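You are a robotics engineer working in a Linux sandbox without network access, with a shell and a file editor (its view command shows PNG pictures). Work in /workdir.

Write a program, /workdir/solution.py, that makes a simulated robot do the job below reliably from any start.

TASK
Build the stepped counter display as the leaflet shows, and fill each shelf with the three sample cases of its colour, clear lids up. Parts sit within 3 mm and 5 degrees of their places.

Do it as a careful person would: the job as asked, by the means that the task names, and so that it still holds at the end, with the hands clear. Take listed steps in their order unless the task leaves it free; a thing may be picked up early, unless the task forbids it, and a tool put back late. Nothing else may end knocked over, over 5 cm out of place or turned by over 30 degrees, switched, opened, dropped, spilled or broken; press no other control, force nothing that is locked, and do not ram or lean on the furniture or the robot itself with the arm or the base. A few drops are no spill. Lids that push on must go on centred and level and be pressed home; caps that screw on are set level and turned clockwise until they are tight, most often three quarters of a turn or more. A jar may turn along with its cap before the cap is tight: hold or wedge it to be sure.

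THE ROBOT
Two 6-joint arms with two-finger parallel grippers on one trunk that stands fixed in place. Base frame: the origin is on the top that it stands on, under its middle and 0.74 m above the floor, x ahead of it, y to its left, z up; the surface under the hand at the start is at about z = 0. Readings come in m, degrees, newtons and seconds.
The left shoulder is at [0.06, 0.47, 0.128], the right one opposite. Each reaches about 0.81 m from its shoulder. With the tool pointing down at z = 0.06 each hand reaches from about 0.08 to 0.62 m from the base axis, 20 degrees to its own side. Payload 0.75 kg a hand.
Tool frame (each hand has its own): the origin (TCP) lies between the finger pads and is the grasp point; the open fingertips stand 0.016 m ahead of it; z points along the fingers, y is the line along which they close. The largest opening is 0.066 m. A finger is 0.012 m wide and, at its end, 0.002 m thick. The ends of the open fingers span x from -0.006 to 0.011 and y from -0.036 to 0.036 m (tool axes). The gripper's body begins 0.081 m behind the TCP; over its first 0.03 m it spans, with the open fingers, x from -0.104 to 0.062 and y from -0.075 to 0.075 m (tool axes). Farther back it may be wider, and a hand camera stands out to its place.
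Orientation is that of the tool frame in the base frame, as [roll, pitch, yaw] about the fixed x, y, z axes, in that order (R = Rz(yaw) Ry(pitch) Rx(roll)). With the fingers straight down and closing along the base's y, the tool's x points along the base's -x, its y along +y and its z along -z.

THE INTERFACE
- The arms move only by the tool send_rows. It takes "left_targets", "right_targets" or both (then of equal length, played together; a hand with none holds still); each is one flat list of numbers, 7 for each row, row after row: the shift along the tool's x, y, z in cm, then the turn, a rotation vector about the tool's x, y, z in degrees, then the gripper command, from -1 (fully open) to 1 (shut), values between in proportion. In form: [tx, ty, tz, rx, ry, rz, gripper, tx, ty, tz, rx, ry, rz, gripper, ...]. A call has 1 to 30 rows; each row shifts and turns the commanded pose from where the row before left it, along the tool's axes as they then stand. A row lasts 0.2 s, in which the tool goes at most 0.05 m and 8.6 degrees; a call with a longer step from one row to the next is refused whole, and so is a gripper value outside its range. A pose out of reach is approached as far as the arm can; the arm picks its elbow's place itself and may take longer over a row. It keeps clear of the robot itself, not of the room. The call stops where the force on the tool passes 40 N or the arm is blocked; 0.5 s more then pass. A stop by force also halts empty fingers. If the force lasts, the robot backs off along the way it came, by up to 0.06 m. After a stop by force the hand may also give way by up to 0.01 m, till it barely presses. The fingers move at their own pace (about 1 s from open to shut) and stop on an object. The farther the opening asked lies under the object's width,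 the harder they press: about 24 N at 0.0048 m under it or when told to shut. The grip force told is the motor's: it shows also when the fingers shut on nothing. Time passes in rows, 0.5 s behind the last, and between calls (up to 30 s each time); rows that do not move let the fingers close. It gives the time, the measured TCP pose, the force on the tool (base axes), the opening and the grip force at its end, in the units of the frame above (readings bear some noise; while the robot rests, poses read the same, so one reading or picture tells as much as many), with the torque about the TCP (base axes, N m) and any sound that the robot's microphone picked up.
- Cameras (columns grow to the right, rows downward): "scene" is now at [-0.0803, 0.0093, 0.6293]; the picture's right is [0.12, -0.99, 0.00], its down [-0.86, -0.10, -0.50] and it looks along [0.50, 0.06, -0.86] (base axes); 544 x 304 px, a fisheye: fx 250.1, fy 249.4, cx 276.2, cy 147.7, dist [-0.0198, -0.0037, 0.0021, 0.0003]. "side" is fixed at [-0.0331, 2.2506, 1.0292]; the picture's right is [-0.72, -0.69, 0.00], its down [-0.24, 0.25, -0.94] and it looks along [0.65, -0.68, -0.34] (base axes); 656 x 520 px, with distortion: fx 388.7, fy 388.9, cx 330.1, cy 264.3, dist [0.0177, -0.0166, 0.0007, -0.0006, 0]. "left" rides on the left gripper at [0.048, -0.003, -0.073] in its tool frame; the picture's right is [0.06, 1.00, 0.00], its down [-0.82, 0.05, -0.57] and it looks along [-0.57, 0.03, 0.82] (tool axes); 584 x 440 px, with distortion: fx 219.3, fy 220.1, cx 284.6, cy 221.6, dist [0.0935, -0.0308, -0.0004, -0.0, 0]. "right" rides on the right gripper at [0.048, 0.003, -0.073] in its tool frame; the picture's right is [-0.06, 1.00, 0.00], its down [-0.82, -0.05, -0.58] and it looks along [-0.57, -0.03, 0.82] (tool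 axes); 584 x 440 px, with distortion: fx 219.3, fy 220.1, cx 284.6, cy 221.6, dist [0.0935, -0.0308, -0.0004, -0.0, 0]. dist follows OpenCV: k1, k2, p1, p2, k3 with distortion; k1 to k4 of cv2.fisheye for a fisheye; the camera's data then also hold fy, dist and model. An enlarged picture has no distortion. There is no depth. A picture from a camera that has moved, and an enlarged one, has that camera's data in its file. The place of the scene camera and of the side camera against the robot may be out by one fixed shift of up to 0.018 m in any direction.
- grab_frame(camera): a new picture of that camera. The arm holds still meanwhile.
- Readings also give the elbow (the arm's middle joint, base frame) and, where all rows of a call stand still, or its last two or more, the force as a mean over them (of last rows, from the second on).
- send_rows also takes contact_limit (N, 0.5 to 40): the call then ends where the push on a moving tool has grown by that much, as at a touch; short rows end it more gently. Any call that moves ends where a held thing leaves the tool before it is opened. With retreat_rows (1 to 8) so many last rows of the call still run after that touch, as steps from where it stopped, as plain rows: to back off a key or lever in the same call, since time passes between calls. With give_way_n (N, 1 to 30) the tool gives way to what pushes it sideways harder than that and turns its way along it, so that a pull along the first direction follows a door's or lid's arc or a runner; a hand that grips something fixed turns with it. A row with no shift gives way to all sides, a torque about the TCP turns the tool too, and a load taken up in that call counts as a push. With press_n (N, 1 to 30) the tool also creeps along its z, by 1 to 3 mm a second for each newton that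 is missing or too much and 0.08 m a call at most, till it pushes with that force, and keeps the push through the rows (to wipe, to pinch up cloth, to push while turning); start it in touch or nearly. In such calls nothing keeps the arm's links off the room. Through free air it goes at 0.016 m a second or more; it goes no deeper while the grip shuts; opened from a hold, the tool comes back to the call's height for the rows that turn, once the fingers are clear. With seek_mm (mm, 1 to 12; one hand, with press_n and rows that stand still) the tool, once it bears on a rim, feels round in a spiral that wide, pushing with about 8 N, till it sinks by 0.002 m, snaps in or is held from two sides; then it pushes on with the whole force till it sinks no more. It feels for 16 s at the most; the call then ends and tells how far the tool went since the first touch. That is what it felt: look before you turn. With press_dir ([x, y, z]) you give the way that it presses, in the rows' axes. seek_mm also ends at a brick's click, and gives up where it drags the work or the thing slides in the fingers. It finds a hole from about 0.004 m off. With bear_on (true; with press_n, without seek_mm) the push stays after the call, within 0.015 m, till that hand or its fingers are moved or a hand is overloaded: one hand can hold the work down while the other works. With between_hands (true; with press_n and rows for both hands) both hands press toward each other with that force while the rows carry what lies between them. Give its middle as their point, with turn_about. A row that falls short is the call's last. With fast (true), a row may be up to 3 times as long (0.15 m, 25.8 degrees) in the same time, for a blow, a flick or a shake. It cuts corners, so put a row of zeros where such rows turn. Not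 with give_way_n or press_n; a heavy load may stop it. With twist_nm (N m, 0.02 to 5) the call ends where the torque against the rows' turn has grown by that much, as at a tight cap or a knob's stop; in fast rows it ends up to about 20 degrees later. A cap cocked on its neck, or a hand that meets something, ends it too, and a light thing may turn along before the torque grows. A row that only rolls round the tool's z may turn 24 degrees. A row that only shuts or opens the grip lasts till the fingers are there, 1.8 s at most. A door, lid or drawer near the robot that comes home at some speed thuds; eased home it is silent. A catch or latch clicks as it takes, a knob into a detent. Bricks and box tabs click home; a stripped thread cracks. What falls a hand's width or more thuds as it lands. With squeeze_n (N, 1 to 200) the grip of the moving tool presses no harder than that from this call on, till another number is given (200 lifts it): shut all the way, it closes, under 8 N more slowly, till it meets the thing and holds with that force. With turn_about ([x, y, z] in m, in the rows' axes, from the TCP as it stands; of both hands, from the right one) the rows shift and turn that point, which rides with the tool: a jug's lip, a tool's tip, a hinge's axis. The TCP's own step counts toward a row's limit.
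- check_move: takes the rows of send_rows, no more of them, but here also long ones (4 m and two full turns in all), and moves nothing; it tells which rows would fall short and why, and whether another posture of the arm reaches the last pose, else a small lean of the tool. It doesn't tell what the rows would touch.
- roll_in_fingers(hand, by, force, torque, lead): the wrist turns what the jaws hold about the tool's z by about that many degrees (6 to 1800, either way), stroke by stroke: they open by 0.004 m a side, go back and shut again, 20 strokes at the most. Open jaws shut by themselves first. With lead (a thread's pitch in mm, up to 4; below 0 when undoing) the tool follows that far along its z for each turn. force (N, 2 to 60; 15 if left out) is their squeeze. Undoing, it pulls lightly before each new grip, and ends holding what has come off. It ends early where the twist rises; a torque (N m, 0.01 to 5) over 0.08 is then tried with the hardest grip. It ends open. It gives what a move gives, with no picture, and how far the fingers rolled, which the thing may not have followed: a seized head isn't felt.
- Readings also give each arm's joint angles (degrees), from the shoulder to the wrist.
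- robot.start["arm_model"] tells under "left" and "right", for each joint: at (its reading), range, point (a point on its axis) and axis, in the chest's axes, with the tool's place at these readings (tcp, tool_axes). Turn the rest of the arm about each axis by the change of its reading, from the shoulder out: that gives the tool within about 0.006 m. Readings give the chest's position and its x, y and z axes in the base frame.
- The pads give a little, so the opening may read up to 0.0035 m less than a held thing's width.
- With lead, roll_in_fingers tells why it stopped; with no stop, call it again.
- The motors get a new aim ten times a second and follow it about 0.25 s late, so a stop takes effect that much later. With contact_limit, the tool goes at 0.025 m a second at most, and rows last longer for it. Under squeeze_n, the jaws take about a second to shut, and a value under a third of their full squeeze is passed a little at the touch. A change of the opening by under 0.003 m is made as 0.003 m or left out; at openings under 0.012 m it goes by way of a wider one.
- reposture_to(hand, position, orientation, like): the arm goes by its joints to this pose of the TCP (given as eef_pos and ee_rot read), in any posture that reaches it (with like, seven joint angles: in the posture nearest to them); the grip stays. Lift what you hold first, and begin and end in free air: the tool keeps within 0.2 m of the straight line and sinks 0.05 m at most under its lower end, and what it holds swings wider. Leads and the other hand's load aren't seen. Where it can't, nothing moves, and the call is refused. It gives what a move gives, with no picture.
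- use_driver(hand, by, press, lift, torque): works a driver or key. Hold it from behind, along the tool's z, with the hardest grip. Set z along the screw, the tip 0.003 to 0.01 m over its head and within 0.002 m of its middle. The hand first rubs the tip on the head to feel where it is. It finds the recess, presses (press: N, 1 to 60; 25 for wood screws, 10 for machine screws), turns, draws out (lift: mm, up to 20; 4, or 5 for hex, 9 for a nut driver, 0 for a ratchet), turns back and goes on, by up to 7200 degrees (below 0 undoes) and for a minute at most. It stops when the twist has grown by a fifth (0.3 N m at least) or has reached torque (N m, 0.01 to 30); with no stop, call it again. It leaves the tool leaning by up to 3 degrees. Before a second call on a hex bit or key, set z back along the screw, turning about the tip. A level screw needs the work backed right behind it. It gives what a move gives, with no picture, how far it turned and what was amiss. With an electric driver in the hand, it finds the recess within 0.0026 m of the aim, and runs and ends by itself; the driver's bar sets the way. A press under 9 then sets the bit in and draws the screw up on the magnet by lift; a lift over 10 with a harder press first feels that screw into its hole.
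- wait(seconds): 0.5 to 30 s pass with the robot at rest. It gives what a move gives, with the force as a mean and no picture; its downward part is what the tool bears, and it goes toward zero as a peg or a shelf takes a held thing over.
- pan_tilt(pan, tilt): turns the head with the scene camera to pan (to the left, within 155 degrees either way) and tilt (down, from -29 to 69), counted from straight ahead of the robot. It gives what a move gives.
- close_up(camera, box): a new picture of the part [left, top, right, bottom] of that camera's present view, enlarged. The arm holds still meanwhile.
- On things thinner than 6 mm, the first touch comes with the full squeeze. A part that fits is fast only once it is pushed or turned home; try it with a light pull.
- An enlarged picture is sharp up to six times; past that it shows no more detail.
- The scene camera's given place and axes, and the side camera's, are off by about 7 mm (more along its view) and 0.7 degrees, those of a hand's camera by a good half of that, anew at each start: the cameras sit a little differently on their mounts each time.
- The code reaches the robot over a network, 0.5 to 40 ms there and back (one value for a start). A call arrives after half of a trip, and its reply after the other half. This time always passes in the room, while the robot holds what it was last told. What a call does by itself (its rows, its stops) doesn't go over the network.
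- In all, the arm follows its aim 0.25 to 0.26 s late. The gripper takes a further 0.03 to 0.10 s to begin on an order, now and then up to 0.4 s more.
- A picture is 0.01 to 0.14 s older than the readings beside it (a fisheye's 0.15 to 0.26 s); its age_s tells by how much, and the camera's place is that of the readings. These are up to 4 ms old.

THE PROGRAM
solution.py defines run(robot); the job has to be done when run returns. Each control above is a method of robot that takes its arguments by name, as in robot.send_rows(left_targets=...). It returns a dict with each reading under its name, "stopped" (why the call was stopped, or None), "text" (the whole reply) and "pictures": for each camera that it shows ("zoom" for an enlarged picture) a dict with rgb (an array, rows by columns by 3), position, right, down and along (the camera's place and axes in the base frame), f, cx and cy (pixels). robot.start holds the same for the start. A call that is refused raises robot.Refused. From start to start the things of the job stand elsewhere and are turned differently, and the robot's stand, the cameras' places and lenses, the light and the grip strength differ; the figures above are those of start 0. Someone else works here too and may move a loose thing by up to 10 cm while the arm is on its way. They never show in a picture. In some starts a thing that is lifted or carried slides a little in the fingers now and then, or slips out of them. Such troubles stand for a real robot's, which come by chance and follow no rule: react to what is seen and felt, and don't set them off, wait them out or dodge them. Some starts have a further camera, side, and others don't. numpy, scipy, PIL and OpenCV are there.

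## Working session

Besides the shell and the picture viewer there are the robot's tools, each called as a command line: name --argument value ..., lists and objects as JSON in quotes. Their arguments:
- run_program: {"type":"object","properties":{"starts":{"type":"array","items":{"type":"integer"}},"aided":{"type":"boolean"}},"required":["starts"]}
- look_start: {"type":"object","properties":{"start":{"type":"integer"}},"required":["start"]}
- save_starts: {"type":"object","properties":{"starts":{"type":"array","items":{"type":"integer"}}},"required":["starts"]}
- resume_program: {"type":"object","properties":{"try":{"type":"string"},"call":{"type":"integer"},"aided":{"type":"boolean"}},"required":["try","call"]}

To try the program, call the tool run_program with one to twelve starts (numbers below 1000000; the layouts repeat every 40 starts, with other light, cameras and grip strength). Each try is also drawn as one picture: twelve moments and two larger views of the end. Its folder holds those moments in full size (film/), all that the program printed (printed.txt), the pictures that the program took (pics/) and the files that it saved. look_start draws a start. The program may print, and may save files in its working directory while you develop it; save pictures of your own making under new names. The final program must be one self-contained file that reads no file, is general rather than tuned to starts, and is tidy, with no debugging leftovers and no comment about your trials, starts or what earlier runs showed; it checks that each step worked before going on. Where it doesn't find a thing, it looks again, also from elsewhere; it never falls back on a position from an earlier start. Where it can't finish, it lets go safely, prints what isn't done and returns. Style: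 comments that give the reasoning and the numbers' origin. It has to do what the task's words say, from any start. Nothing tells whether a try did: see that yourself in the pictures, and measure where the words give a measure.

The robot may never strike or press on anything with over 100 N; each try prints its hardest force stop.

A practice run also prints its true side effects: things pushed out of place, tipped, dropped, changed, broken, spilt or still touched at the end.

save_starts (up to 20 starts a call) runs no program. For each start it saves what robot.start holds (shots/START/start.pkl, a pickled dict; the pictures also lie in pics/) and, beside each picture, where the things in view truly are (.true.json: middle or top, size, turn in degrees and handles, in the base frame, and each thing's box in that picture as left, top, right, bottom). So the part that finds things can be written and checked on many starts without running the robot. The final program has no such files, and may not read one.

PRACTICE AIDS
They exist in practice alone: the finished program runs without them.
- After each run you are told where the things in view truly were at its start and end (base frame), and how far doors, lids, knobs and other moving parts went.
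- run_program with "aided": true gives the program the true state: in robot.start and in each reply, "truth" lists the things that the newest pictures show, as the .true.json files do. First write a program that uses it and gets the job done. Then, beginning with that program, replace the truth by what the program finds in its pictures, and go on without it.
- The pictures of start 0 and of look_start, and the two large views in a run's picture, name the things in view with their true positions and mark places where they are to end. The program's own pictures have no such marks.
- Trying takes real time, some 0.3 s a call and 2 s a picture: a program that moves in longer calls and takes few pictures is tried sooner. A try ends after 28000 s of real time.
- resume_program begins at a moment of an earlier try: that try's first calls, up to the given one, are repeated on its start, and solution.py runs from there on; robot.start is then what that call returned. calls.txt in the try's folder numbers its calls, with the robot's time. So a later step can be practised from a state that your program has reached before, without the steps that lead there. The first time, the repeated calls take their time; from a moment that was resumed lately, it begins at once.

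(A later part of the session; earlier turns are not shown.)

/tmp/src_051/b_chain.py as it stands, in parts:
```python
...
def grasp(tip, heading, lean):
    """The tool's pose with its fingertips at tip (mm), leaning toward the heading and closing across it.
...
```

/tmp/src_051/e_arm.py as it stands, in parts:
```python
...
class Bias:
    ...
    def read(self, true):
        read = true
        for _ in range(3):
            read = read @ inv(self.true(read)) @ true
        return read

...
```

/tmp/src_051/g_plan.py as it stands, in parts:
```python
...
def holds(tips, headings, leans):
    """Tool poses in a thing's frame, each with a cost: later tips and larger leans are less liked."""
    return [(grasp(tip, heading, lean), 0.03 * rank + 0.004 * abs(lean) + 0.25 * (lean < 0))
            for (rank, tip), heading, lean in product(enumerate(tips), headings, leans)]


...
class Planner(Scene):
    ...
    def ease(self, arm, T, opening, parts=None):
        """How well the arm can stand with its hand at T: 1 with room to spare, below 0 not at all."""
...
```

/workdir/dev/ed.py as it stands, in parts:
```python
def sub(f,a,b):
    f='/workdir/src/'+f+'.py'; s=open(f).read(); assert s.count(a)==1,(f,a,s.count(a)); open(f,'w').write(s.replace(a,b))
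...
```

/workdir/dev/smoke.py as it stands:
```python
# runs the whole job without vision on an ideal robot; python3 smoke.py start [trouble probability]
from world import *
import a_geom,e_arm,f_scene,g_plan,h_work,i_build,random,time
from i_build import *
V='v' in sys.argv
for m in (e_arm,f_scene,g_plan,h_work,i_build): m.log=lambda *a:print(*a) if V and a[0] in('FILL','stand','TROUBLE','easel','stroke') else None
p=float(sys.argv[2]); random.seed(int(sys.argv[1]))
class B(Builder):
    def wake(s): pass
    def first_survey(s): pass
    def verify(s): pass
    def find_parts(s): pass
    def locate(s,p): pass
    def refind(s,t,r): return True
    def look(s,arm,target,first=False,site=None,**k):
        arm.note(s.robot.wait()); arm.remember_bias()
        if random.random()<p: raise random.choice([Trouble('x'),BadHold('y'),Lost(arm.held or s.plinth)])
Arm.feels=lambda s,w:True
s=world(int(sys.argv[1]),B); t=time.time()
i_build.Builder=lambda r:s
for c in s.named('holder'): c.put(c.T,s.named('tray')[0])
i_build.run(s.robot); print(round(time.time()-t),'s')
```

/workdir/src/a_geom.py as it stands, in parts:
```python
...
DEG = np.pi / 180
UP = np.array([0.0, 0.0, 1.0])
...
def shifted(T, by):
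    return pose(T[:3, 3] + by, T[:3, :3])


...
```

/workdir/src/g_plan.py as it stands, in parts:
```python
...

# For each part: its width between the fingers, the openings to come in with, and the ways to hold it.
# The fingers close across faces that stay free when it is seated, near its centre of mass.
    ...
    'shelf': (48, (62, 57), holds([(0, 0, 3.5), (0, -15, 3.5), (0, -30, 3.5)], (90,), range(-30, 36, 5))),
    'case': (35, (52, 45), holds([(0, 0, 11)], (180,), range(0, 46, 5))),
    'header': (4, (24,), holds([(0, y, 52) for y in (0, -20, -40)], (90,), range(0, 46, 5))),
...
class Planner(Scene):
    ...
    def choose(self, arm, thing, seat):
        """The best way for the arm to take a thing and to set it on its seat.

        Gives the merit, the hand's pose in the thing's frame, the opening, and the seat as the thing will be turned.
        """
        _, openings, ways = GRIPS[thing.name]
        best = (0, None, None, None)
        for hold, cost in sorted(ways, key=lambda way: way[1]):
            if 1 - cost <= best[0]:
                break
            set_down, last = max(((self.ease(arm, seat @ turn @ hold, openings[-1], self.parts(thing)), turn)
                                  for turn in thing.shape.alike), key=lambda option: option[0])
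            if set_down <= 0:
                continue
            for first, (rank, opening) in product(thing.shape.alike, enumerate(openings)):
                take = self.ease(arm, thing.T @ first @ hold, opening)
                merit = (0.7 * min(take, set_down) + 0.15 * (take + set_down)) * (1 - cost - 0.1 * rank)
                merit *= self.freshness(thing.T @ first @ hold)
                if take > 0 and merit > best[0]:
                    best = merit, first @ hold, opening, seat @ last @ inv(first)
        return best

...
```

run_program --starts '[44,45,46,47,48,49,50,51,52,53,54,56]'

```text
start 44: the program ran to its end; ended at 1099 s after 929 calls; force stops 0; side effects: none; picture: runs/055_start44/film.png
truly, at the start (base frame, m): display plinth middle [0.559, -0.041, 0.011], turned -7.0 degrees; stepped cheek middle [0.53, 0.137, 0.055], turned 90.0 degrees; stepped cheek middle [0.53, 0.185, 0.055], turned 90.0 degrees; display shelf middle [0.552, -0.333, 0.009], turned 74.0 degrees; sample case middle [0.53, 0.295, 0.013], turned 83.0 degrees; sample case middle [0.605, 0.235, 0.013], turned 83.0 degrees; sample case middle [0.536, 0.225, 0.013], turned 154.0 degrees; display shelf middle [0.481, -0.313, 0.009], turned 74.0 degrees; sample case middle [0.605, 0.355, 0.013], turned 93.0 degrees; sample case middle [0.363, 0.314, 0.009], turned -1.0 degrees; sample case middle [0.363, 0.252, 0.009], turned -86.0 degrees; display shelf middle [0.623, -0.354, 0.009], turned 74.0 degrees; sample case middle [0.43, 0.294, 0.013], turned 101.0 degrees; sample case middle [0.438, 0.373, 0.013], turned -7.0 degrees; sample case middle [0.605, 0.295, 0.013], turned 88.0 degrees; header sign middle [0.421, -0.296, 0.042], turned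 74.0 degrees
truly, at the end (base frame, m): display plinth middle [0.438, -0.042, 0.011], turned -151.0 degrees; stepped cheek middle [0.515, 0.0, 0.06], turned -151.0 degrees; stepped cheek middle [0.361, -0.084, 0.06], turned -151.0 degrees; display shelf middle [0.41, 0.01, 0.038], turned -151.0 degrees; sample case middle [0.458, 0.035, 0.046], turned 118.0 degrees; sample case middle [0.41, 0.01, 0.046], turned 29.0 degrees; sample case middle [0.363, -0.016, 0.046], turned -151.0 degrees; display shelf middle [0.434, -0.036, 0.06], turned -151.0 degrees; sample case middle [0.481, -0.01, 0.068], turned 119.0 degrees; sample case middle [0.387, -0.062, 0.068], turned -61.0 degrees; sample case middle [0.434, -0.036, 0.068], turned 29.0 degrees; display shelf middle [0.459, -0.082, 0.082], turned 29.0 degrees; sample case middle [0.506, -0.057, 0.09], turned 119.0 degrees; sample case middle [0.412, -0.108, 0.09], turned 29.0 degrees; sample case middle [0.459, -0.082, 0.09], turned 119.0 degrees; header sign middle [0.474, -0.11, 0.119], turned -151.0 degrees
Trying again: the case has turned too far in the fingers
Trying again: the left arm stopped: stopped in row 1 (left hand): the held thing left the tool; the commanded pose is now the measured one
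The display is built and filled.

start 45: the program ran to its end; ended at 1109 s after 978 calls; force stops 0; side effects: none; picture: runs/055_start45/film.png
truly, at the start (base frame, m): display plinth middle [0.618, 0.015, 0.011], turned -83.0 degrees; stepped cheek middle [0.53, 0.187, 0.055], turned 90.0 degrees; stepped cheek middle [0.53, 0.235, 0.055], turned 90.0 degrees; display shelf middle [0.526, -0.262, 0.009], turned 90.0 degrees; sample case middle [0.367, 0.315, 0.009], turned 11.0 degrees; sample case middle [0.51, 0.327, 0.013], turned -99.0 degrees; sample case middle [0.455, 0.405, 0.013], turned 83.0 degrees; display shelf middle [0.452, -0.261, 0.009], turned 90.0 degrees; sample case middle [0.605, 0.405, 0.013], turned 93.0 degrees; sample case middle [0.455, 0.285, 0.013], turned 93.0 degrees; sample case middle [0.36, 0.394, 0.009], turned -61.0 degrees; display shelf middle [0.6, -0.262, 0.009], turned 90.0 degrees; sample case middle [0.455, 0.345, 0.013], turned 98.0 degrees; sample case middle [0.515, 0.385, 0.013], turned 165.0 degrees; sample case middle [0.586, 0.349, 0.013], turned 159.0 degrees; header sign middle [0.39, -0.261, 0.042], turned 90.0 degrees
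truly, at the end (base frame, m): display plinth middle [0.448, 0.001, 0.011], turned 60.0 degrees; stepped cheek middle [0.404, -0.076, 0.06], turned -120.0 degrees; stepped cheek middle [0.493, 0.077, 0.06], turned -120.0 degrees; display shelf middle [0.397, 0.031, 0.038], turned -120.0 degrees; sample case middle [0.37, -0.016, 0.046], turned -30.0 degrees; sample case middle [0.397, 0.03, 0.046], turned -30.0 degrees; sample case middle [0.424, 0.076, 0.046], turned 150.0 degrees; display shelf middle [0.442, 0.004, 0.06], turned -120.0 degrees; sample case middle [0.415, -0.044, 0.068], turned 150.0 degrees; sample case middle [0.441, 0.004, 0.068], turned 150.0 degrees; sample case middle [0.469, 0.05, 0.068], turned 60.0 degrees; display shelf middle [0.487, -0.022, 0.082], turned 60.0 degrees; sample case middle [0.515, 0.024, 0.09], turned 150.0 degrees; sample case middle [0.46, -0.07, 0.09], turned -120.0 degrees; sample case middle [0.487, -0.023, 0.09], turned -120.0 degrees; header sign middle [0.516, -0.038, 0.119], turned 60.0 degrees
The display is built and filled.

start 46: the program ran to its end; ended at 1146 s after 960 calls; force stops 0; side effects: none; picture: runs/055_start46/film.png
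truly, at the start (base frame, m): display plinth middle [0.523, -0.034, 0.011], turned -90.0 degrees; stepped cheek middle [0.539, 0.135, 0.055], turned 89.0 degrees; stepped cheek middle [0.54, 0.183, 0.055], turned 89.0 degrees; display shelf middle [0.576, -0.333, 0.009], turned 93.0 degrees; sample case middle [0.542, 0.293, 0.013], turned 82.0 degrees; sample case middle [0.616, 0.232, 0.013], turned 82.0 degrees; sample case middle [0.457, 0.349, 0.013], turned 96.0 degrees; display shelf middle [0.502, -0.338, 0.009], turned 93.0 degrees; sample case middle [0.618, 0.352, 0.013], turned 92.0 degrees; sample case middle [0.466, 0.235, 0.013], turned 92.0 degrees; sample case middle [0.362, 0.289, 0.009], turned -158.0 degrees; display shelf middle [0.65, -0.329, 0.009], turned 93.0 degrees; sample case middle [0.604, 0.295, 0.013], turned 107.0 degrees; sample case middle [0.522, 0.371, 0.013], turned 14.0 degrees; sample case middle [0.525, 0.225, 0.013], turned -127.0 degrees; header sign middle [0.441, -0.341, 0.042], turned 93.0 degrees
truly, at the end (base frame, m): display plinth middle [0.422, -0.03, 0.011], turned 20.0 degrees; stepped cheek middle [0.34, -0.061, 0.06], turned -160.0 degrees; stepped cheek middle [0.505, 0.001, 0.06], turned -160.0 degrees; display shelf middle [0.402, 0.026, 0.038], turned 20.0 degrees; sample case middle [0.351, 0.006, 0.046], turned 110.0 degrees; sample case middle [0.403, 0.026, 0.046], turned 21.0 degrees; sample case middle [0.453, 0.044, 0.046], turned 111.0 degrees; display shelf middle [0.421, -0.023, 0.06], turned -160.0 degrees; sample case middle [0.37, -0.042, 0.068], turned 110.0 degrees; sample case middle [0.472, -0.005, 0.068], turned 110.0 degrees; sample case middle [0.421, -0.023, 0.068], turned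 -69.0 degrees; display shelf middle [0.438, -0.072, 0.082], turned -160.0 degrees; sample case middle [0.388, -0.091, 0.09], turned 111.0 degrees; sample case middle [0.49, -0.053, 0.09], turned 20.0 degrees; sample case middle [0.438, -0.072, 0.09], turned -69.0 degrees; header sign middle [0.45, -0.102, 0.119], turned -160.0 degrees
The display is built and filled.

start 47: the program ran to its end; ended at 1155 s after 1008 calls; force stops 0; side effects: none; picture: runs/055_start47/film.png
truly, at the start (base frame, m): display plinth middle [0.573, -0.025, 0.011], turned 9.0 degrees; stepped cheek middle [0.53, 0.187, 0.055], turned 90.0 degrees; stepped cheek middle [0.53, 0.235, 0.055], turned 90.0 degrees; display shelf middle [0.578, -0.296, 0.009], turned 98.0 degrees; sample case middle [0.439, 0.274, 0.013], turned 63.0 degrees; sample case middle [0.593, 0.427, 0.013], turned 70.0 degrees; sample case middle [0.428, 0.374, 0.013], turned 139.0 degrees; display shelf middle [0.504, -0.307, 0.009], turned 98.0 degrees; sample case middle [0.362, 0.387, 0.009], turned 31.0 degrees; sample case middle [0.361, 0.281, 0.009], turned -97.0 degrees; sample case middle [0.582, 0.302, 0.013], turned -87.0 degrees; display shelf middle [0.651, -0.285, 0.009], turned 98.0 degrees; sample case middle [0.512, 0.356, 0.013], turned -88.0 degrees; sample case middle [0.53, 0.405, 0.013], turned 88.0 degrees; sample case middle [0.611, 0.359, 0.013], turned -67.0 degrees; header sign middle [0.443, -0.316, 0.042], turned 98.0 degrees
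truly, at the end (base frame, m): display plinth middle [0.432, 0.022, 0.011], turned -100.0 degrees; stepped cheek middle [0.417, -0.065, 0.06], turned -100.0 degrees; stepped cheek middle [0.447, 0.109, 0.06], turned -100.0 degrees; display shelf middle [0.374, 0.032, 0.038], turned 80.0 degrees; sample case middle [0.373, 0.032, 0.046], turned -10.0 degrees; sample case middle [0.364, -0.02, 0.046], turned 171.0 degrees; sample case middle [0.384, 0.086, 0.046], turned 80.0 degrees; display shelf middle [0.424, 0.023, 0.06], turned 80.0 degrees; sample case middle [0.434, 0.076, 0.068], turned -10.0 degrees; sample case middle [0.424, 0.024, 0.068], turned -100.0 degrees; sample case middle [0.414, -0.031, 0.068], turned -10.0 degrees; display shelf middle [0.476, 0.014, 0.082], turned 80.0 degrees; sample case middle [0.484, 0.068, 0.09], turned -10.0 degrees; sample case middle [0.467, -0.039, 0.09], turned 80.0 degrees; sample case middle [0.476, 0.014, 0.09], turned -9.0 degrees; header sign middle [0.508, 0.009, 0.119], turned 80.0 degrees
The display is built and filled.

start 48: the program ran to its end; ended at 1120 s after 988 calls; force stops 0; side effects: none; picture: runs/055_start48/film.png
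truly, at the start (base frame, m): display plinth middle [0.604, 0.009, 0.011], turned -74.0 degrees; stepped cheek middle [0.53, 0.187, 0.055], turned 90.0 degrees; stepped cheek middle [0.53, 0.235, 0.055], turned 90.0 degrees; display shelf middle [0.534, -0.279, 0.009], turned 98.0 degrees; sample case middle [0.36, 0.414, 0.009], turned 157.0 degrees; sample case middle [0.605, 0.285, 0.013], turned 83.0 degrees; sample case middle [0.455, 0.405, 0.013], turned 83.0 degrees; display shelf middle [0.46, -0.29, 0.009], turned 98.0 degrees; sample case middle [0.527, 0.388, 0.013], turned -152.0 degrees; sample case middle [0.455, 0.285, 0.013], turned 93.0 degrees; sample case middle [0.53, 0.285, 0.013], turned 98.0 degrees; display shelf middle [0.607, -0.268, 0.009], turned 98.0 degrees; sample case middle [0.455, 0.345, 0.013], turned 98.0 degrees; sample case middle [0.365, 0.324, 0.009], turned 39.0 degrees; sample case middle [0.605, 0.345, 0.013], turned 88.0 degrees; header sign middle [0.399, -0.299, 0.042], turned 98.0 degrees
truly, at the end (base frame, m): display plinth middle [0.488, 0.005, 0.011], turned 42.0 degrees; stepped cheek middle [0.423, -0.055, 0.06], turned -138.0 degrees; stepped cheek middle [0.553, 0.064, 0.06], turned -138.0 degrees; display shelf middle [0.448, 0.049, 0.038], turned 42.0 degrees; sample case middle [0.488, 0.084, 0.046], turned -138.0 degrees; sample case middle [0.409, 0.013, 0.046], turned 42.0 degrees; sample case middle [0.448, 0.049, 0.046], turned 132.0 degrees; display shelf middle [0.484, 0.01, 0.06], turned 42.0 degrees; sample case middle [0.524, 0.047, 0.068], turned -48.0 degrees; sample case middle [0.444, -0.027, 0.068], turned 133.0 degrees; sample case middle [0.484, 0.011, 0.068], turned 132.0 degrees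; display shelf middle [0.518, -0.029, 0.082], turned 42.0 degrees; sample case middle [0.478, -0.065, 0.09], turned 132.0 degrees; sample case middle [0.558, 0.008, 0.09], turned -48.0 degrees; sample case middle [0.518, -0.029, 0.09], turned 133.0 degrees; header sign middle [0.541, -0.052, 0.119], turned 42.0 degrees
Trying again: the case is not where it was
The display is built and filled.

start 49: the program ran to its end; ended at 1075 s after 919 calls; force stops 0; side effects: none; picture: runs/055_start49/film.png
truly, at the start (base frame, m): display plinth middle [0.502, -0.047, 0.011], turned 108.0 degrees; stepped cheek middle [0.532, 0.149, 0.055], turned 90.0 degrees; stepped cheek middle [0.532, 0.197, 0.055], turned 90.0 degrees; display shelf middle [0.54, -0.365, 0.009], turned 97.0 degrees; sample case middle [0.533, 0.307, 0.013], turned 83.0 degrees; sample case middle [0.423, 0.299, 0.013], turned 99.0 degrees; sample case middle [0.558, 0.247, 0.013], turned -155.0 degrees; display shelf middle [0.467, -0.375, 0.009], turned 97.0 degrees; sample case middle [0.608, 0.367, 0.013], turned 93.0 degrees; sample case middle [0.417, 0.242, 0.013], turned 168.0 degrees; sample case middle [0.496, 0.255, 0.013], turned -81.0 degrees; display shelf middle [0.614, -0.356, 0.009], turned 97.0 degrees; sample case middle [0.362, 0.332, 0.009], turned -81.0 degrees; sample case middle [0.557, 0.369, 0.013], turned 87.0 degrees; sample case middle [0.608, 0.307, 0.013], turned 88.0 degrees; header sign middle [0.406, -0.383, 0.042], turned 97.0 degrees
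truly, at the end (base frame, m): display plinth middle [0.448, -0.028, 0.011], turned -150.0 degrees; stepped cheek middle [0.524, 0.016, 0.06], turned -150.0 degrees; stepped cheek middle [0.371, -0.072, 0.06], turned -150.0 degrees; display shelf middle [0.418, 0.023, 0.038], turned 30.0 degrees; sample case middle [0.371, -0.003, 0.046], turned 120.0 degrees; sample case middle [0.464, 0.05, 0.046], turned -150.0 degrees; sample case middle [0.418, 0.023, 0.046], turned -60.0 degrees; display shelf middle [0.444, -0.021, 0.06], turned -150.0 degrees; sample case middle [0.396, -0.048, 0.068], turned 30.0 degrees; sample case middle [0.489, 0.006, 0.068], turned 120.0 degrees; sample case middle [0.444, -0.022, 0.068], turned -60.0 degrees; display shelf middle [0.47, -0.066, 0.082], turned -150.0 degrees; sample case middle [0.47, -0.067, 0.09], turned -151.0 degrees; sample case middle [0.424, -0.094, 0.09], turned 119.0 degrees; sample case middle [0.518, -0.04, 0.09], turned 120.0 degrees; header sign middle [0.487, -0.094, 0.119], turned -150.0 degrees
Trying again: the header is not where it was
The display is built and filled.

start 50: the program ran to its end; ended at 1138 s after 955 calls; force stops 0; side effects: none; picture: runs/055_start50/film.png
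truly, at the start (base frame, m): display plinth middle [0.522, 0.014, 0.011], turned 94.0 degrees; stepped cheek middle [0.53, 0.187, 0.055], turned 90.0 degrees; stepped cheek middle [0.53, 0.235, 0.055], turned 90.0 degrees; display shelf middle [0.547, -0.284, 0.009], turned 77.0 degrees; sample case middle [0.489, 0.335, 0.013], turned -175.0 degrees; sample case middle [0.569, 0.278, 0.013], turned 104.0 degrees; sample case middle [0.432, 0.414, 0.013], turned 13.0 degrees; display shelf middle [0.475, -0.268, 0.009], turned 77.0 degrees; sample case middle [0.605, 0.405, 0.013], turned 93.0 degrees; sample case middle [0.369, 0.278, 0.009], turned -88.0 degrees; sample case middle [0.426, 0.284, 0.013], turned 112.0 degrees; display shelf middle [0.62, -0.3, 0.009], turned 77.0 degrees; sample case middle [0.365, 0.388, 0.009], turned -65.0 degrees; sample case middle [0.516, 0.427, 0.013], turned -130.0 degrees; sample case middle [0.605, 0.345, 0.013], turned 88.0 degrees; header sign middle [0.415, -0.255, 0.042], turned 77.0 degrees
truly, at the end (base frame, m): display plinth middle [0.434, 0.004, 0.011], turned -149.0 degrees; stepped cheek middle [0.509, 0.049, 0.06], turned -149.0 degrees; stepped cheek middle [0.359, -0.043, 0.06], turned -149.0 degrees; display shelf middle [0.403, 0.054, 0.038], turned 31.0 degrees; sample case middle [0.45, 0.082, 0.046], turned -149.0 degrees; sample case middle [0.404, 0.054, 0.046], turned -149.0 degrees; sample case middle [0.358, 0.026, 0.046], turned 31.0 degrees; display shelf middle [0.43, 0.01, 0.06], turned 31.0 degrees; sample case middle [0.385, -0.019, 0.068], turned 121.0 degrees; sample case middle [0.431, 0.009, 0.068], turned -149.0 degrees; sample case middle [0.477, 0.038, 0.068], turned -149.0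 degrees; display shelf middle [0.457, -0.035, 0.082], turned 31.0 degrees; sample case middle [0.412, -0.063, 0.09], turned 31.0 degrees; sample case middle [0.458, -0.035, 0.09], turned 121.0 degrees; sample case middle [0.504, -0.008, 0.09], turned 121.0 degrees; header sign middle [0.474, -0.062, 0.119], turned -149.0 degrees
Trying again: the shelf is not where it was
Trying again: the right arm stopped: a pose is out of reach
The display is built and filled.

start 51: the program ran to its end; ended at 1082 s after 943 calls; force stops 0; side effects: none; picture: runs/055_start51/film.png
truly, at the start (base frame, m): display plinth middle [0.502, -0.019, 0.011], turned 81.0 degrees; stepped cheek middle [0.53, 0.187, 0.055], turned 90.0 degrees; stepped cheek middle [0.53, 0.235, 0.055], turned 90.0 degrees; display shelf middle [0.551, -0.315, 0.009], turned 100.0 degrees; sample case middle [0.53, 0.345, 0.013], turned 83.0 degrees; sample case middle [0.605, 0.285, 0.013], turned 83.0 degrees; sample case middle [0.439, 0.368, 0.013], turned -87.0 degrees; display shelf middle [0.478, -0.328, 0.009], turned 100.0 degrees; sample case middle [0.605, 0.405, 0.013], turned 93.0 degrees; sample case middle [0.362, 0.35, 0.009], turned 148.0 degrees; sample case middle [0.456, 0.276, 0.013], turned 119.0 degrees; display shelf middle [0.623, -0.302, 0.009], turned 100.0 degrees; sample case middle [0.361, 0.286, 0.009], turned 72.0 degrees; sample case middle [0.53, 0.405, 0.013], turned 88.0 degrees; sample case middle [0.605, 0.345, 0.013], turned 88.0 degrees; header sign middle [0.417, -0.339, 0.042], turned 100.0 degrees
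truly, at the end (base frame, m): display plinth middle [0.475, 0.002, 0.011], turned -139.0 degrees; stepped cheek middle [0.409, -0.055, 0.06], turned -139.0 degrees; stepped cheek middle [0.542, 0.059, 0.06], turned -139.0 degrees; display shelf middle [0.437, 0.047, 0.038], turned 41.0 degrees; sample case middle [0.437, 0.046, 0.046], turned -50.0 degrees; sample case middle [0.395, 0.012, 0.046], turned 130.0 degrees; sample case middle [0.478, 0.082, 0.046], turned -49.0 degrees; display shelf middle [0.47, 0.007, 0.06], turned 41.0 degrees; sample case middle [0.512, 0.042, 0.068], turned 131.0 degrees; sample case middle [0.471, 0.006, 0.068], turned 131.0 degrees; sample case middle [0.429, -0.028, 0.068], turned -140.0 degrees; display shelf middle [0.504, -0.032, 0.082], turned 41.0 degrees; sample case middle [0.505, -0.033, 0.09], turned 130.0 degrees; sample case middle [0.546, 0.002, 0.09], turned 131.0 degrees; sample case middle [0.463, -0.068, 0.09], turned 131.0 degrees; header sign middle [0.526, -0.057, 0.119], turned 40.0 degrees
Trying again: the left arm stopped: stopped in row 11 (left hand): the held thing left the tool; the commanded pose is now the measured one
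The display is built and filled.

start 52: the program ran to its end; ended at 1238 s after 1092 calls; force stops 0; side effects: none; picture: runs/055_start52/film.png
truly, at the start (base frame, m): display plinth middle [0.554, -0.078, 0.011], turned -110.0 degrees; stepped cheek middle [0.53, 0.137, 0.055], turned 90.0 degrees; stepped cheek middle [0.53, 0.185, 0.055], turned 90.0 degrees; display shelf middle [0.547, -0.365, 0.009], turned 95.0 degrees; sample case middle [0.521, 0.378, 0.013], turned 175.0 degrees; sample case middle [0.595, 0.293, 0.013], turned 78.0 degrees; sample case middle [0.44, 0.367, 0.013], turned -69.0 degrees; display shelf middle [0.473, -0.371, 0.009], turned 95.0 degrees; sample case middle [0.605, 0.355, 0.013], turned 93.0 degrees; sample case middle [0.455, 0.235, 0.013], turned 93.0 degrees; sample case middle [0.608, 0.235, 0.013], turned 0.0 degrees; display shelf middle [0.621, -0.359, 0.009], turned 95.0 degrees; sample case middle [0.455, 0.295, 0.013], turned 98.0 degrees; sample case middle [0.365, 0.279, 0.009], turned 119.0 degrees; sample case middle [0.516, 0.311, 0.013], turned -14.0 degrees; header sign middle [0.412, -0.376, 0.042], turned 95.0 degrees
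truly, at the end (base frame, m): display plinth middle [0.437, -0.042, 0.011], turned 41.0 degrees; stepped cheek middle [0.371, -0.1, 0.06], turned -139.0 degrees; stepped cheek middle [0.504, 0.015, 0.06], turned -139.0 degrees; display shelf middle [0.398, 0.002, 0.038], turned 41.0 degrees; sample case middle [0.358, -0.033, 0.046], turned -139.0 degrees; sample case middle [0.399, 0.003, 0.046], turned 131.0 degrees; sample case middle [0.44, 0.037, 0.046], turned 41.0 degrees; display shelf middle [0.433, -0.037, 0.06], turned 41.0 degrees; sample case middle [0.474, -0.002, 0.068], turned 131.0 degrees; sample case middle [0.393, -0.073, 0.068], turned -139.0 degrees; sample case middle [0.433, -0.037, 0.068], turned -50.0 degrees; display shelf middle [0.467, -0.077, 0.082], turned -139.0 degrees; sample case middle [0.508, -0.042, 0.09], turned 131.0 degrees; sample case middle [0.426, -0.113, 0.09], turned 41.0 degrees; sample case middle [0.467, -0.077, 0.09], turned 41.0 degrees; header sign middle [0.488, -0.101, 0.119], turned 41.0 degrees
The display is built and filled.

start 53: the program ran to its end; ended at 1083 s after 934 calls; force stops 0; side effects: none; picture: runs/055_start53/film.png
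truly, at the start (base frame, m): display plinth middle [0.52, 0.037, 0.011], turned 82.0 degrees; stepped cheek middle [0.521, 0.204, 0.055], turned 90.0 degrees; stepped cheek middle [0.521, 0.252, 0.055], turned 90.0 degrees; display shelf middle [0.54, -0.243, 0.009], turned 98.0 degrees; sample case middle [0.522, 0.362, 0.013], turned 83.0 degrees; sample case middle [0.597, 0.301, 0.013], turned 83.0 degrees; sample case middle [0.408, 0.365, 0.013], turned 40.0 degrees; display shelf middle [0.467, -0.254, 0.009], turned 98.0 degrees; sample case middle [0.579, 0.422, 0.013], turned -3.0 degrees; sample case middle [0.408, 0.299, 0.013], turned 92.0 degrees; sample case middle [0.522, 0.302, 0.013], turned 98.0 degrees; display shelf middle [0.613, -0.232, 0.009], turned 98.0 degrees; sample case middle [0.467, 0.335, 0.013], turned 92.0 degrees; sample case middle [0.485, 0.414, 0.013], turned -86.0 degrees; sample case middle [0.597, 0.361, 0.013], turned 88.0 degrees; header sign middle [0.405, -0.263, 0.042], turned 98.0 degrees
truly, at the end (base frame, m): display plinth middle [0.464, 0.017, 0.011], turned -130.0 degrees; stepped cheek middle [0.521, 0.084, 0.06], turned -130.0 degrees; stepped cheek middle [0.408, -0.051, 0.06], turned -130.0 degrees; display shelf middle [0.419, 0.054, 0.038], turned 50.0 degrees; sample case middle [0.385, 0.012, 0.046], turned 140.0 degrees; sample case middle [0.42, 0.054, 0.046], turned -40.0 degrees; sample case middle [0.454, 0.095, 0.046], turned 140.0 degrees; display shelf middle [0.459, 0.021, 0.06], turned -130.0 degrees; sample case middle [0.425, -0.021, 0.068], turned 50.0 degrees; sample case middle [0.494, 0.062, 0.068], turned 50.0 degrees; sample case middle [0.459, 0.021, 0.068], turned 140.0 degrees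; display shelf middle [0.498, -0.013, 0.082], turned -130.0 degrees; sample case middle [0.533, 0.028, 0.09], turned 140.0 degrees; sample case middle [0.464, -0.054, 0.09], turned -39.0 degrees; sample case middle [0.498, -0.014, 0.09], turned 140.0 degrees; header sign middle [0.524, -0.033, 0.119], turned 50.0 degrees
The display is built and filled.

start 54: the program ran to its end; ended at 1120 s after 975 calls; force stops 0; side effects: none; picture: runs/055_start54/film.png
truly, at the start (base frame, m): display plinth middle [0.577, -0.034, 0.011], turned -91.0 degrees; stepped cheek middle [0.53, 0.137, 0.055], turned 90.0 degrees; stepped cheek middle [0.53, 0.185, 0.055], turned 90.0 degrees; display shelf middle [0.56, -0.34, 0.009], turned 96.0 degrees; sample case middle [0.53, 0.295, 0.013], turned 83.0 degrees; sample case middle [0.616, 0.235, 0.013], turned 146.0 degrees; sample case middle [0.46, 0.374, 0.013], turned -143.0 degrees; display shelf middle [0.487, -0.347, 0.009], turned 96.0 degrees; sample case middle [0.475, 0.309, 0.013], turned -10.0 degrees; sample case middle [0.589, 0.299, 0.013], turned -43.0 degrees; sample case middle [0.53, 0.235, 0.013], turned 98.0 degrees; display shelf middle [0.634, -0.332, 0.009], turned 96.0 degrees; sample case middle [0.362, 0.261, 0.009], turned 99.0 degrees; sample case middle [0.363, 0.369, 0.009], turned 112.0 degrees; sample case middle [0.603, 0.369, 0.013], turned 113.0 degrees; header sign middle [0.425, -0.354, 0.042], turned 96.0 degrees
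truly, at the end (base frame, m): display plinth middle [0.456, -0.036, 0.011], turned 29.0 degrees; stepped cheek middle [0.532, 0.008, 0.06], turned -151.0 degrees; stepped cheek middle [0.379, -0.079, 0.06], turned -151.0 degrees; display shelf middle [0.426, 0.016, 0.038], turned 30.0 degrees; sample case middle [0.473, 0.042, 0.046], turned 30.0 degrees; sample case middle [0.427, 0.016, 0.046], turned 120.0 degrees; sample case middle [0.38, -0.011, 0.046], turned -150.0 degrees; display shelf middle [0.452, -0.029, 0.06], turned 30.0 degrees; sample case middle [0.499, -0.002, 0.068], turned 30.0 degrees; sample case middle [0.405, -0.055, 0.068], turned -60.0 degrees; sample case middle [0.452, -0.028, 0.068], turned 120.0 degrees; display shelf middle [0.478, -0.073, 0.082], turned -150.0 degrees; sample case middle [0.478, -0.072, 0.09], turned -150.0 degrees; sample case middle [0.431, -0.099, 0.09], turned 30.0 degrees; sample case middle [0.525, -0.046, 0.09], turned 120.0 degrees; header sign middle [0.494, -0.102, 0.119], turned 30.0 degrees
The display is built and filled.

start 56: the program ran to its end; ended at 1045 s after 920 calls; force stops 0; side effects: none; picture: runs/055_start56/film.png
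truly, at the start (base frame, m): display plinth middle [0.563, -0.059, 0.011], turned 169.0 degrees; stepped cheek middle [0.53, 0.137, 0.055], turned 90.0 degrees; stepped cheek middle [0.53, 0.185, 0.055], turned 90.0 degrees; display shelf middle [0.527, -0.35, 0.009], turned 78.0 degrees; sample case middle [0.546, 0.297, 0.013], turned -89.0 degrees; sample case middle [0.605, 0.235, 0.013], turned 83.0 degrees; sample case middle [0.47, 0.343, 0.013], turned 104.0 degrees; display shelf middle [0.454, -0.335, 0.009], turned 78.0 degrees; sample case middle [0.36, 0.324, 0.009], turned -150.0 degrees; sample case middle [0.455, 0.235, 0.013], turned 93.0 degrees; sample case middle [0.53, 0.235, 0.013], turned 98.0 degrees; display shelf middle [0.599, -0.365, 0.009], turned 78.0 degrees; sample case middle [0.612, 0.375, 0.013], turned -29.0 degrees; sample case middle [0.53, 0.355, 0.013], turned 88.0 degrees; sample case middle [0.605, 0.295, 0.013], turned 88.0 degrees; header sign middle [0.394, -0.322, 0.042], turned 78.0 degrees
truly, at the end (base frame, m): display plinth middle [0.449, -0.04, 0.011], turned 41.0 degrees; stepped cheek middle [0.383, -0.098, 0.06], turned -139.0 degrees; stepped cheek middle [0.516, 0.017, 0.06], turned -139.0 degrees; display shelf middle [0.411, 0.005, 0.038], turned 41.0 degrees; sample case middle [0.452, 0.04, 0.046], turned -49.0 degrees; sample case middle [0.411, 0.004, 0.046], turned 41.0 degrees; sample case middle [0.37, -0.031, 0.046], turned 131.0 degrees; display shelf middle [0.445, -0.034, 0.06], turned 41.0 degrees; sample case middle [0.485, 0.001, 0.068], turned -49.0 degrees; sample case middle [0.403, -0.07, 0.068], turned -140.0 degrees; sample case middle [0.445, -0.035, 0.068], turned 131.0 degrees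; display shelf middle [0.478, -0.074, 0.082], turned -139.0 degrees; sample case middle [0.437, -0.109, 0.09], turned -140.0 degrees; sample case middle [0.52, -0.039, 0.09], turned 131.0 degrees; sample case middle [0.478, -0.074, 0.09], turned 131.0 degrees; header sign middle [0.499, -0.099, 0.119], turned -139.0 degrees
The display is built and filled.
```

```bash
cd /workdir/dev; ls ../runs/055_start44 | grep -v "^look\|^ov\|^state"; for s in 44 51 50 49; do echo == $s; ./tr 55:$s 5 3 170; ./lg 55:$s "fallen" 120; done
```

```text
calls.txt
fallen546.jpg
fallen546.pkl
film
film.png
log.txt
pics
printed.txt
solution.py
== 44
at case [0.5 -0.8 0.6 0.3 -0.2 0.5]
opening 33.8
lifted 33.8 [598.9 245.4 40.0 0.2 -0.2 -7.5]
[53] look left shelf q0.70 all0.68 [[262 262] [0 9] [29 29] [31 41] [164 164]] held0.40 by [0.2 -0.1 0.1 -0.2 -0.1 0.0] [13.3 0.9 39.1 0.4 -26.3 -0.6]
  seen [2.8 -0.9 4.2 -0.6 -26.0 0.1]
TROUBLE the case has turned too far in the fingers
STATE 11 call 523
TROUBLE the left arm stopped: stopped in row 1 (left hand): the held thing left the tool; the commanded pose is now the measured one
fallen case 0.48 [-5.9 2.4 -4.2 1.1 23.3 -1.7] [404.3 21.2 35.3 -0.5 -2.8 -62.6]
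== 51
[46] look left case q0.77 all0.74 [[124 128]]  by [-1.4 -0.2 -0.5 -0.0 0.4 0.1] 
[47] look left case q0.77 all0.77 [[136 136]]  by [0.3 0.5 0.6 0.1 -0.2 0.1] 
at case [0.1 -0.4 -0.1 -0.2 0.1 0.8]
opening 33.8
lifted 33.8 [525.8 341.9 40.8 -0.3 -0.6 82.4]
TROUBLE the left arm stopped: stopped in row 11 (left hand): the held thing left the tool; the commanded pose is now the measured one
fallen case 0.5 [-55.8 -3.0 1.6 -1.1 0.4 -6.9] [524.6 284.0 3.3 -0.8 -0.8 77.2]
== 50
opening 18.2
  now [436.7 2.7 0.0 0.0 0.0 121.2] -1.1985494343065994
STATE 5 call 240
FILL shelf pink [60.0 0.0 33.0] right 0.44 [549.5 -286.2 4.0 0.0 0.0 167.4] [0.0 -28.3 20.0 -122.0 122.0 10.7]
[21] look right shelf q0.35 all0.42 [[15 17] [26 28] [42 63] [39 39]]  by [-3.0 10.0 -1.7 -1.0 1.7 -13.5] 
TROUBLE the shelf is not where it was
--
[99] look right plinth q0.71 all0.72 [[303 303] [88 95] [179 179]] held0.74 by [0.8 -0.3 0.5 -0.1 0.1 0.2] [0.3 0.2 0.7 0.3 -0.7 0.2]
  seen [-0.0 -1.7 38.2 0.1 -0.1 0.1]
  lower [0.0 0.1 13.0] [-0.1 -0.7 8.7] [-0.1 -0.6 7.0] [-0.3 -0.5 5.3] [-0.1 -0.7 2.0] [-0.3 -0.0 1.8] [-0.7 0.9 -0.1]
[100] look right plinth q0.70 all0.70 [[291 291] [90 95] [189 189]] held0.68 by [-1.0 0.3 -1.2 0.4 -0.2 0.1] [0.5 0.5 -3.0 0.5 -3.7 -0.0]
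  seen [-0.6 2.2 4.6 2.4 -0.6 -0.5]
TROUBLE the right arm stopped: a pose is out of reach
== 49
[92] look left case q0.69 all0.72 [[338 338] [163 165] [161 161]]  by [0.2 -0.1 0.2 -0.2 0.1 -0.0] 
PLACED case yellow [0.1 0.2 0.4] 1.0
STATE 17 call 821
FILL header blue [-77.0 0.0 81.0] right 0.96 [407.7 -376.1 4.0 0.0 0.0 7.8] [0.0 1.7 68.5 -122.0 122.0 10.7]
[93] look right header q0.44 all0.58 [[46 47] [28 29]]  by [-0.1 -0.1 -0.5 -0.1 -0.1 -0.1] 
TROUBLE the header is not where it was
fallen header 0.66 [-5.4 6.1 1.5 0.4 3.3 0.9] [402.5 -374.3 5.5 0.2 3.4 7.9]
```

```bash
cd /workdir/dev; cat > slides.py <<'E'
import re,glob,sys,collections,numpy as np
tot=collections.Counter(); big=collections.defaultdict(list)
for d in sorted(glob.glob('/workdir/runs/0*')):
    if int(d.split('/')[-1][:3])<int(sys.argv[1]) or int(d.split('/')[-1][:3]) in(49,50,51,53,54): continue
    try: L=open(d+'/log.txt').read().split('\n')
    except: continue
    kind=None; first=False; n=0
    for l in L:
        if l.startswith('FILL'): kind=l.split()[1]
        if l.startswith('lifted'): first=True; n+=1; tot[kind]+=1
        if 'left the tool' in l: print(d[-11:],'OUT',kind,'lift no',n,'before first look' if first else 'after')
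        if l.startswith('look') and 'held' in l and first:
            first=False; v=np.array(eval(l[l.rindex('['):]))
            if np.hypot(v[0],v[2])>2.5 or abs(v[4])>4: big[kind].append((d[-11:].replace('_start',':'),n,v[[0,2,4]].tolist()))
print(tot)
for k,v in big.items(): print(k,len(v),v[:14])
E
python3 slides.py 36
```

```text
045_start14 OUT shelf lift no 4 before first look
045_start16 OUT shelf lift no 3 before first look
/048_start6 OUT shelf lift no 3 after
/048_start6 OUT case lift no 6 after
055_start44 OUT case lift no 8 after
055_start51 OUT case lift no 7 before first look
Counter({'case': 349, 'shelf': 127, 'cheek': 97, 'header': 39, None: 10})
None 1 [('/037:1', 1, [1.2, 3.6, 1.0])]
cheek 7 [('/038:3', 1, [-2.6, 0.7, 0.1]), ('045:14', 1, [-2.2, 1.6, 0.2]), ('045:15', 2, [-0.5, 3.0, -0.6]), ('/045:6', 1, [6.3, -2.8, -2.6]), ('/048:6', 2, [-1.0, 3.6, 4.9]), ('055:44', 1, [-0.0, 2.8, 0.7]), ('055:54', 1, [0.7, 3.1, 1.4])]
case 33 [('/040:0', 18, [0.7, 5.0, 4.0]), ('/041:2', 6, [0.6, 4.4, 1.5]), ('044:11', 13, [0.5, 4.4, 1.9]), ('045:13', 8, [-0.0, 3.8, 0.2]), ('045:13', 12, [1.4, 4.8, 0.4]), ('045:16', 10, [0.6, 4.6, 1.7]), ('045:16', 16, [0.6, 4.4, 3.6]), ('/045:4', 12, [1.1, 3.3, 3.4]), ('/045:6', 16, [5.5, 5.9, -17.3]), ('/045:6', 22, [2.1, -4.3, 0.2]), ('/045:6', 24, [10.7, -6.6, -12.3]), ('/045:6', 25, [1.5, -2.9, 1.3]), ('/045:6', 26, [2.5, -6.1, 0.1]), ('/045:6', 27, [2.4, -4.0, 1.7])]
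header 24 [('/040:0', 19, [-1.7, 2.3, 0.1]), ('040:10', 16, [-3.0, -2.1, -0.9]), ('/040:3', 15, [-10.4, -11.2, -0.6]), ('/040:5', 15, [-0.8, 3.6, -0.8]), ('041:10', 15, [2.7, 4.9, 0.1]), ('/041:5', 16, [3.0, 0.3, -0.8]), ('/041:7', 15, [3.7, -0.8, -0.5]), ('/041:9', 15, [-3.8, -1.5, -6.8]), ('044:11', 15, [1.5, 3.2, -1.1]), ('044:12', 15, [3.2, 2.8, -1.0]), ('045:13', 17, [5.6, 5.5, 4.5]), ('/045:4', 15, [-4.0, -2.3, -2.6]), ('048:13', 15, [3.5, 1.4, -1.2]), ('048:17', 15, [-2.4, 6.5, -0.4])]
shelf 10 [('/041:2', 5, [18.1, -0.1, 0.1]), ('/041:8', 4, [-20.7, 2.5, -1.1]), ('045:13', 7, [-2.2, 1.2, 4.7]), ('045:14', 3, [-1.0, 1.3, 4.8]), ('045:16', 4, [-1.2, -0.7, 5.9]), ('048:14', 3, [-1.6, 0.9, 4.1]), ('048:18', 5, [-1.1, 1.3, 5.3]), ('055:45', 5, [-0.9, 1.0, 4.5]), ('055:53', 4, [-0.8, 1.0, 4.3]), ('055:54', 5, [-1.1, 2.6, 4.2])]
```

```bash
cd /workdir/dev; cat > slides2.py <<'E'
import re,glob,sys,collections,numpy as np
for d in sorted(glob.glob('/workdir/runs/0*')):
    if int(d.split('/')[-1][:3]) not in eval(sys.argv[1]): continue
    try: L=open(d+'/log.txt').read().split('\n')
    except: continue
    kind=None; n=0; out=[]; prev=None
    for l in L:
        if l.startswith('FILL'): kind=l.split()[1]
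        if l.startswith('lifted'): n+=1; prev=np.zeros(6); k=0
        if 'left the tool' in l: out.append(f'{n}{kind[:2]}:OUT')
        if l.startswith('  lower'): prev=None
        if l.startswith('look') and 'held' in l and prev is not None:
            v=np.array(eval(l[l.rindex('['):])); k+=1
            if v[2]-prev[2]>2.2 or abs(v[4]-prev[4])>3.5: out.append(f'{n}{kind[:2]}{k}:{v[2]-prev[2]:.1f}/{v[4]-prev[4]:.0f}')
            prev=v
    print(d.split('/')[-1].replace('_start',':'),' '.join(out))
E
python3 slides2.py "[41,44,45,48,55]"
```

```text
041:10 15he1:4.9/0
041:2 6ca1:4.4/2
041:4 
041:5 
041:6 
041:7 
041:8 2ch2:2.3/1 4sh1:2.5/-1 5sh4:1.2/9
041:9 15he1:-1.5/-7
044:1 
044:11 13ca1:4.4/2 15he1:3.2/-1
044:12 15he1:2.8/-1
044:4 
044:6 
044:8 
045:13 7sh1:1.2/5 8ca1:3.8/0 12ca1:4.8/0 17he1:5.5/4 18he3:2.5/-2
045:14 2ch2:4.9/-1 3sh1:1.3/5 4sh:OUT
045:15 2ch1:3.0/-1 15he2:-1.2/4
045:16 3sh:OUT 4sh1:-0.7/6 6sh1:1.1/4 10ca1:4.6/2 16ca1:4.4/4
045:4 10ca2:4.2/2 12ca1:3.3/3
045:6 2ch3:5.1/-5 16ca1:5.9/-17 16ca2:-0.3/7 16ca3:4.3/2 17ca2:9.3/-8 17ca3:-6.2/6 24ca1:-6.6/-12 24ca3:12.8/6 29ca1:-2.4/4 29ca2:2.9/-1
048:13 7ca2:2.4/0 9ca1:4.3/0 10ca1:5.1/2
048:14 3sh1:0.9/4 14ca1:4.7/6
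048:17 15he1:6.5/-0
048:18 5sh1:1.3/5
048:19 15he1:3.4/-2
048:6 2ch1:3.6/5 3sh:OUT 6ca1:2.8/0 6ca:OUT 7ca1:4.1/1 7ca3:-5.1/4 7ca7:-4.6/6 8ca3:-3.0/4 9ca3:-3.0/4 10ca1:3.0/0 11ca2:3.4/1 12ca8:11.9/-17 15ca1:4.8/1
055:44 1ch1:2.8/1 8ca1:39.1/-26 8ca:OUT 15he1:3.1/-1
055:45 5sh1:1.0/4 6ca1:4.5/0 14ca1:5.9/5
055:46 
055:47 
055:48 15he1:4.2/-1
055:49 15he1:7.1/2
055:50 8ca1:2.9/1
055:51 7ca:OUT 10ca1:3.2/0
055:52 15he1:5.0/-1
055:53 4sh1:1.0/4 6ca1:3.9/0
055:54 1ch1:3.1/1 5sh1:2.6/4 12ca1:3.5/3
055:56 15he1:3.1/0
```

```bash
cd /workdir/dev; for r in 45:14 45:16 48:6 48:14 48:18 55:45 55:53 55:54; do echo == $r; ./lg $r "^FILL shelf|left the tool|^at shelf|^lifted|^look.*plinth.*held" 400 | awk '/^FILL/{f=1;printf "\n%s hold %s %s %s |",$3,$(NF-5),$(NF-4),$(NF-3);next} /^at shelf/{printf " dz %s",$5;next} /^lifted/{next} /left the tool/{printf " OUT";next} f==1{printf " slide %s %s %s",$(NF-5),$(NF-3),$(NF-1);f=0}'; echo; done
```

```text
== 45:14

pink hold [0.0 -29.8 20.1 | dz 1.7 slide [-1.0 1.3 4.8
teal hold [0.0 -26.9 19.8 | dz -0.6 OUT
teal hold [0.0 -26.9 19.8 | dz 1.6 slide [-0.1 0.1 -0.0
yellow hold [0.0 25.5 19.5 | dz -0.6
yellow hold [0.0 -25.5 19.5 | dz 2.0 slide [-0.8 0.7 2.7
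== 45:16

pink hold [0.0 28.3 20.0 | dz -0.2 OUT
pink hold [0.0 29.8 20.1 | dz 1.6 slide [-1.2 -0.7 5.9
teal hold [0.0 28.3 20.0 | dz 0.2 slide [-0.1 -0.2 0.0
yellow hold [0.0 -26.9 19.8 | dz 1.6 slide [-0.9 1.1 3.9
== 48:6

pink hold [0.0 -26.9 19.8 | dz -0.1 slide [-0.5 0.0 0.1
teal hold [0.0 10.5 19.5 | dz -0.2 OUT
teal hold [0.0 25.5 19.5 | dz -0.6 slide [-0.1 -0.0 0.3
yellow hold [0.0 29.8 20.1 | dz -1.0
yellow hold [0.0 4.5 19.5 | dz -0.5 slide [-0.2 0.1 0.0 OUT
== 48:14

pink hold [0.0 -28.3 20.0 | dz 1.4 slide [-1.6 0.9 4.1
teal hold [0.0 -26.9 19.8 | dz -0.1 slide [-0.0 -0.2 0.1
yellow hold [0.0 26.9 19.8 | dz -0.0
yellow hold [0.0 -26.9 19.8 | dz 0.0 slide [-0.6 0.1 -0.2
== 48:18

pink hold [0.0 -29.8 20.1 | dz 1.6 slide [-0.3 -0.2 0.0
teal hold [0.0 -28.3 20.0 | dz -1.4 slide [-0.1 -0.2 0.3
yellow hold [0.0 28.3 20.0 | dz 2.0 slide [-1.1 1.3 5.3
== 55:45

pink hold [0.0 -28.3 20.0 | dz -0.1 slide [-0.2 0.2 0.0
teal hold [0.0 26.9 19.8 | dz -0.6 slide [0.1 -0.2 0.3
yellow hold [0.0 -28.3 20.0 | dz -0.1 slide [-0.9 1.0 4.5
== 55:53

pink hold [0.0 -28.3 20.0 | dz -0.4 slide [0.0 0.4 0.0
teal hold [0.0 28.3 20.0 | dz 0.2 slide [-0.8 1.0 4.3
yellow hold [0.0 -28.3 20.0 | dz -1.3
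yellow hold [0.0 28.3 20.0 | dz 0.1 slide [0.1 0.7 -0.0
== 55:54

pink hold [0.0 29.8 20.1 | dz -1.7 slide [-0.3 0.4 -0.2
teal hold [0.0 -26.9 19.8 | dz -0.1 slide [-0.3 -0.2 -0.1
yellow hold [0.0 -25.5 19.5 | dz -0.4
yellow hold [0.0 10.5 19.5 | dz 1.2 slide [-1.1 2.6 4.2
```

```bash
cd /workdir/dev; PYTHONPATH=. python3 - <<'E'
from ed import *
sub('g_plan','''# For each part: its width''','''# A case is held as low as a pocket's rim (5.9 mm) allows, so that it can slide a little and stay in the fingers; a
# leaning fingertip, 10 mm wide, dips with its corner. The higher hold is for where a tray's rim is in the way.
CASE_HOLDS = [(grasp((0, 0, z + 5 * np.sin(lean * DEG)), 180, lean), cost + 0.004 * lean)
              for (z, cost), lean in product(((7.5, 0), (11, 0.35)), range(0, 46, 5))]
# For each part: its width''')
sub('g_plan',"holds([(0, 0, 11)], (180,), range(0, 46, 5))","CASE_HOLDS")
sub('g_plan','''        best = (0, None, None, None)
        for hold, cost in sorted(ways, key=lambda way: way[1]):
            if 1 - cost <= best[0]:
                break
            set_down, last = max(((self.ease(arm, seat @ turn @ hold,''','''        best = (0, None, None, None)
        nearly = shifted(seat, UP * 0.003)  # from here on the part is guided, and a touch of the fingers does no harm
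        for hold, cost in sorted(ways, key=lambda way: way[1]):
            if 1 - cost <= best[0]:
                break
            set_down, last = max(((self.ease(arm, nearly @ turn @ hold,''')
E
grep -n "self.ease(arm, hand_for" ../src/h_work.py; for s in 6 13; do python3 smoke.py $s 0 v | grep -E "FILL|built|Not" | awk '{print $2,$3,$7,$8,$(NF-5),$(NF-4),$(NF-3)}' | tr '\n' ';'; echo; done
```

```text
210:            if self.ease(arm, hand_for(aim()), GRIPS[part.name][0], []) < -0.3:
cheek wood left 0.87 [-37.8, 0.0, 64.5,;cheek wood left 0.91 [-40.1, 0.0, 64.6,;shelf pink right 0.57 [0.0, -26.9, 19.8,;shelf teal right 0.54 [0.0, 3.1, 19.8,;shelf yellow right 0.19 [-0.0, -4.1, 19.6,;shelf yellow right 0.72 [0.0, 4.5, 19.5,;case pink left 0.89 [-0.0, -1.7, 24.9,;case pink left 0.89 [-0.0, -1.7, 24.9,;case pink left 0.92 [-4.5, 0.0, 23.5,;case teal left 0.85 [-1.2, 0.0, 25.8,;case teal left 0.87 [-0.2, 0.0, 25.4,;case teal left 0.87 [-0.2, 0.0, 25.4,;case yellow left 0.81 [0.0, 4.1, 26.1,;case yellow left 0.79 [5.5, -0.0, 26.1,;case yellow left 0.81 [0.0, 4.1, 26.1,;header blue right 0.98 [0.0, 3.1, 68.3,;display is   The display is;
cheek wood left 0.97 [-22.8, 0.0, 58.5,;cheek wood left 0.94 [-37.8, 0.0, 64.5,;shelf pink right 0.48 [0.0, -28.3, 20.0,;shelf teal right 0.42 [0.0, -28.3, 20.0,;shelf yellow right 0.42 [0.0, -29.8, 20.1,;shelf yellow right 0.42 [0.0, -29.8, 20.1,;case pink left 0.92 [-0.0, -4.5, 23.5,;case pink left 0.89 [-1.7, 0.0, 24.9,;case pink left 0.92 [-0.0, -4.5, 23.5,;case teal left 0.89 [-0.0, -1.7, 24.9,;case teal left 0.85 [-1.2, 0.0, 25.8,;case teal left 0.87 [-0.2, 0.0, 25.4,;case yellow left 0.83 [0.0, 2.7, 26.0,;case yellow left 0.79 [0.0, 5.5, 26.1,;case yellow left 0.81 [0.0, 4.1, 26.1,;header blue right 0.88 [-0.0, -4.1, 68.1,;display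 is   The display is;
```

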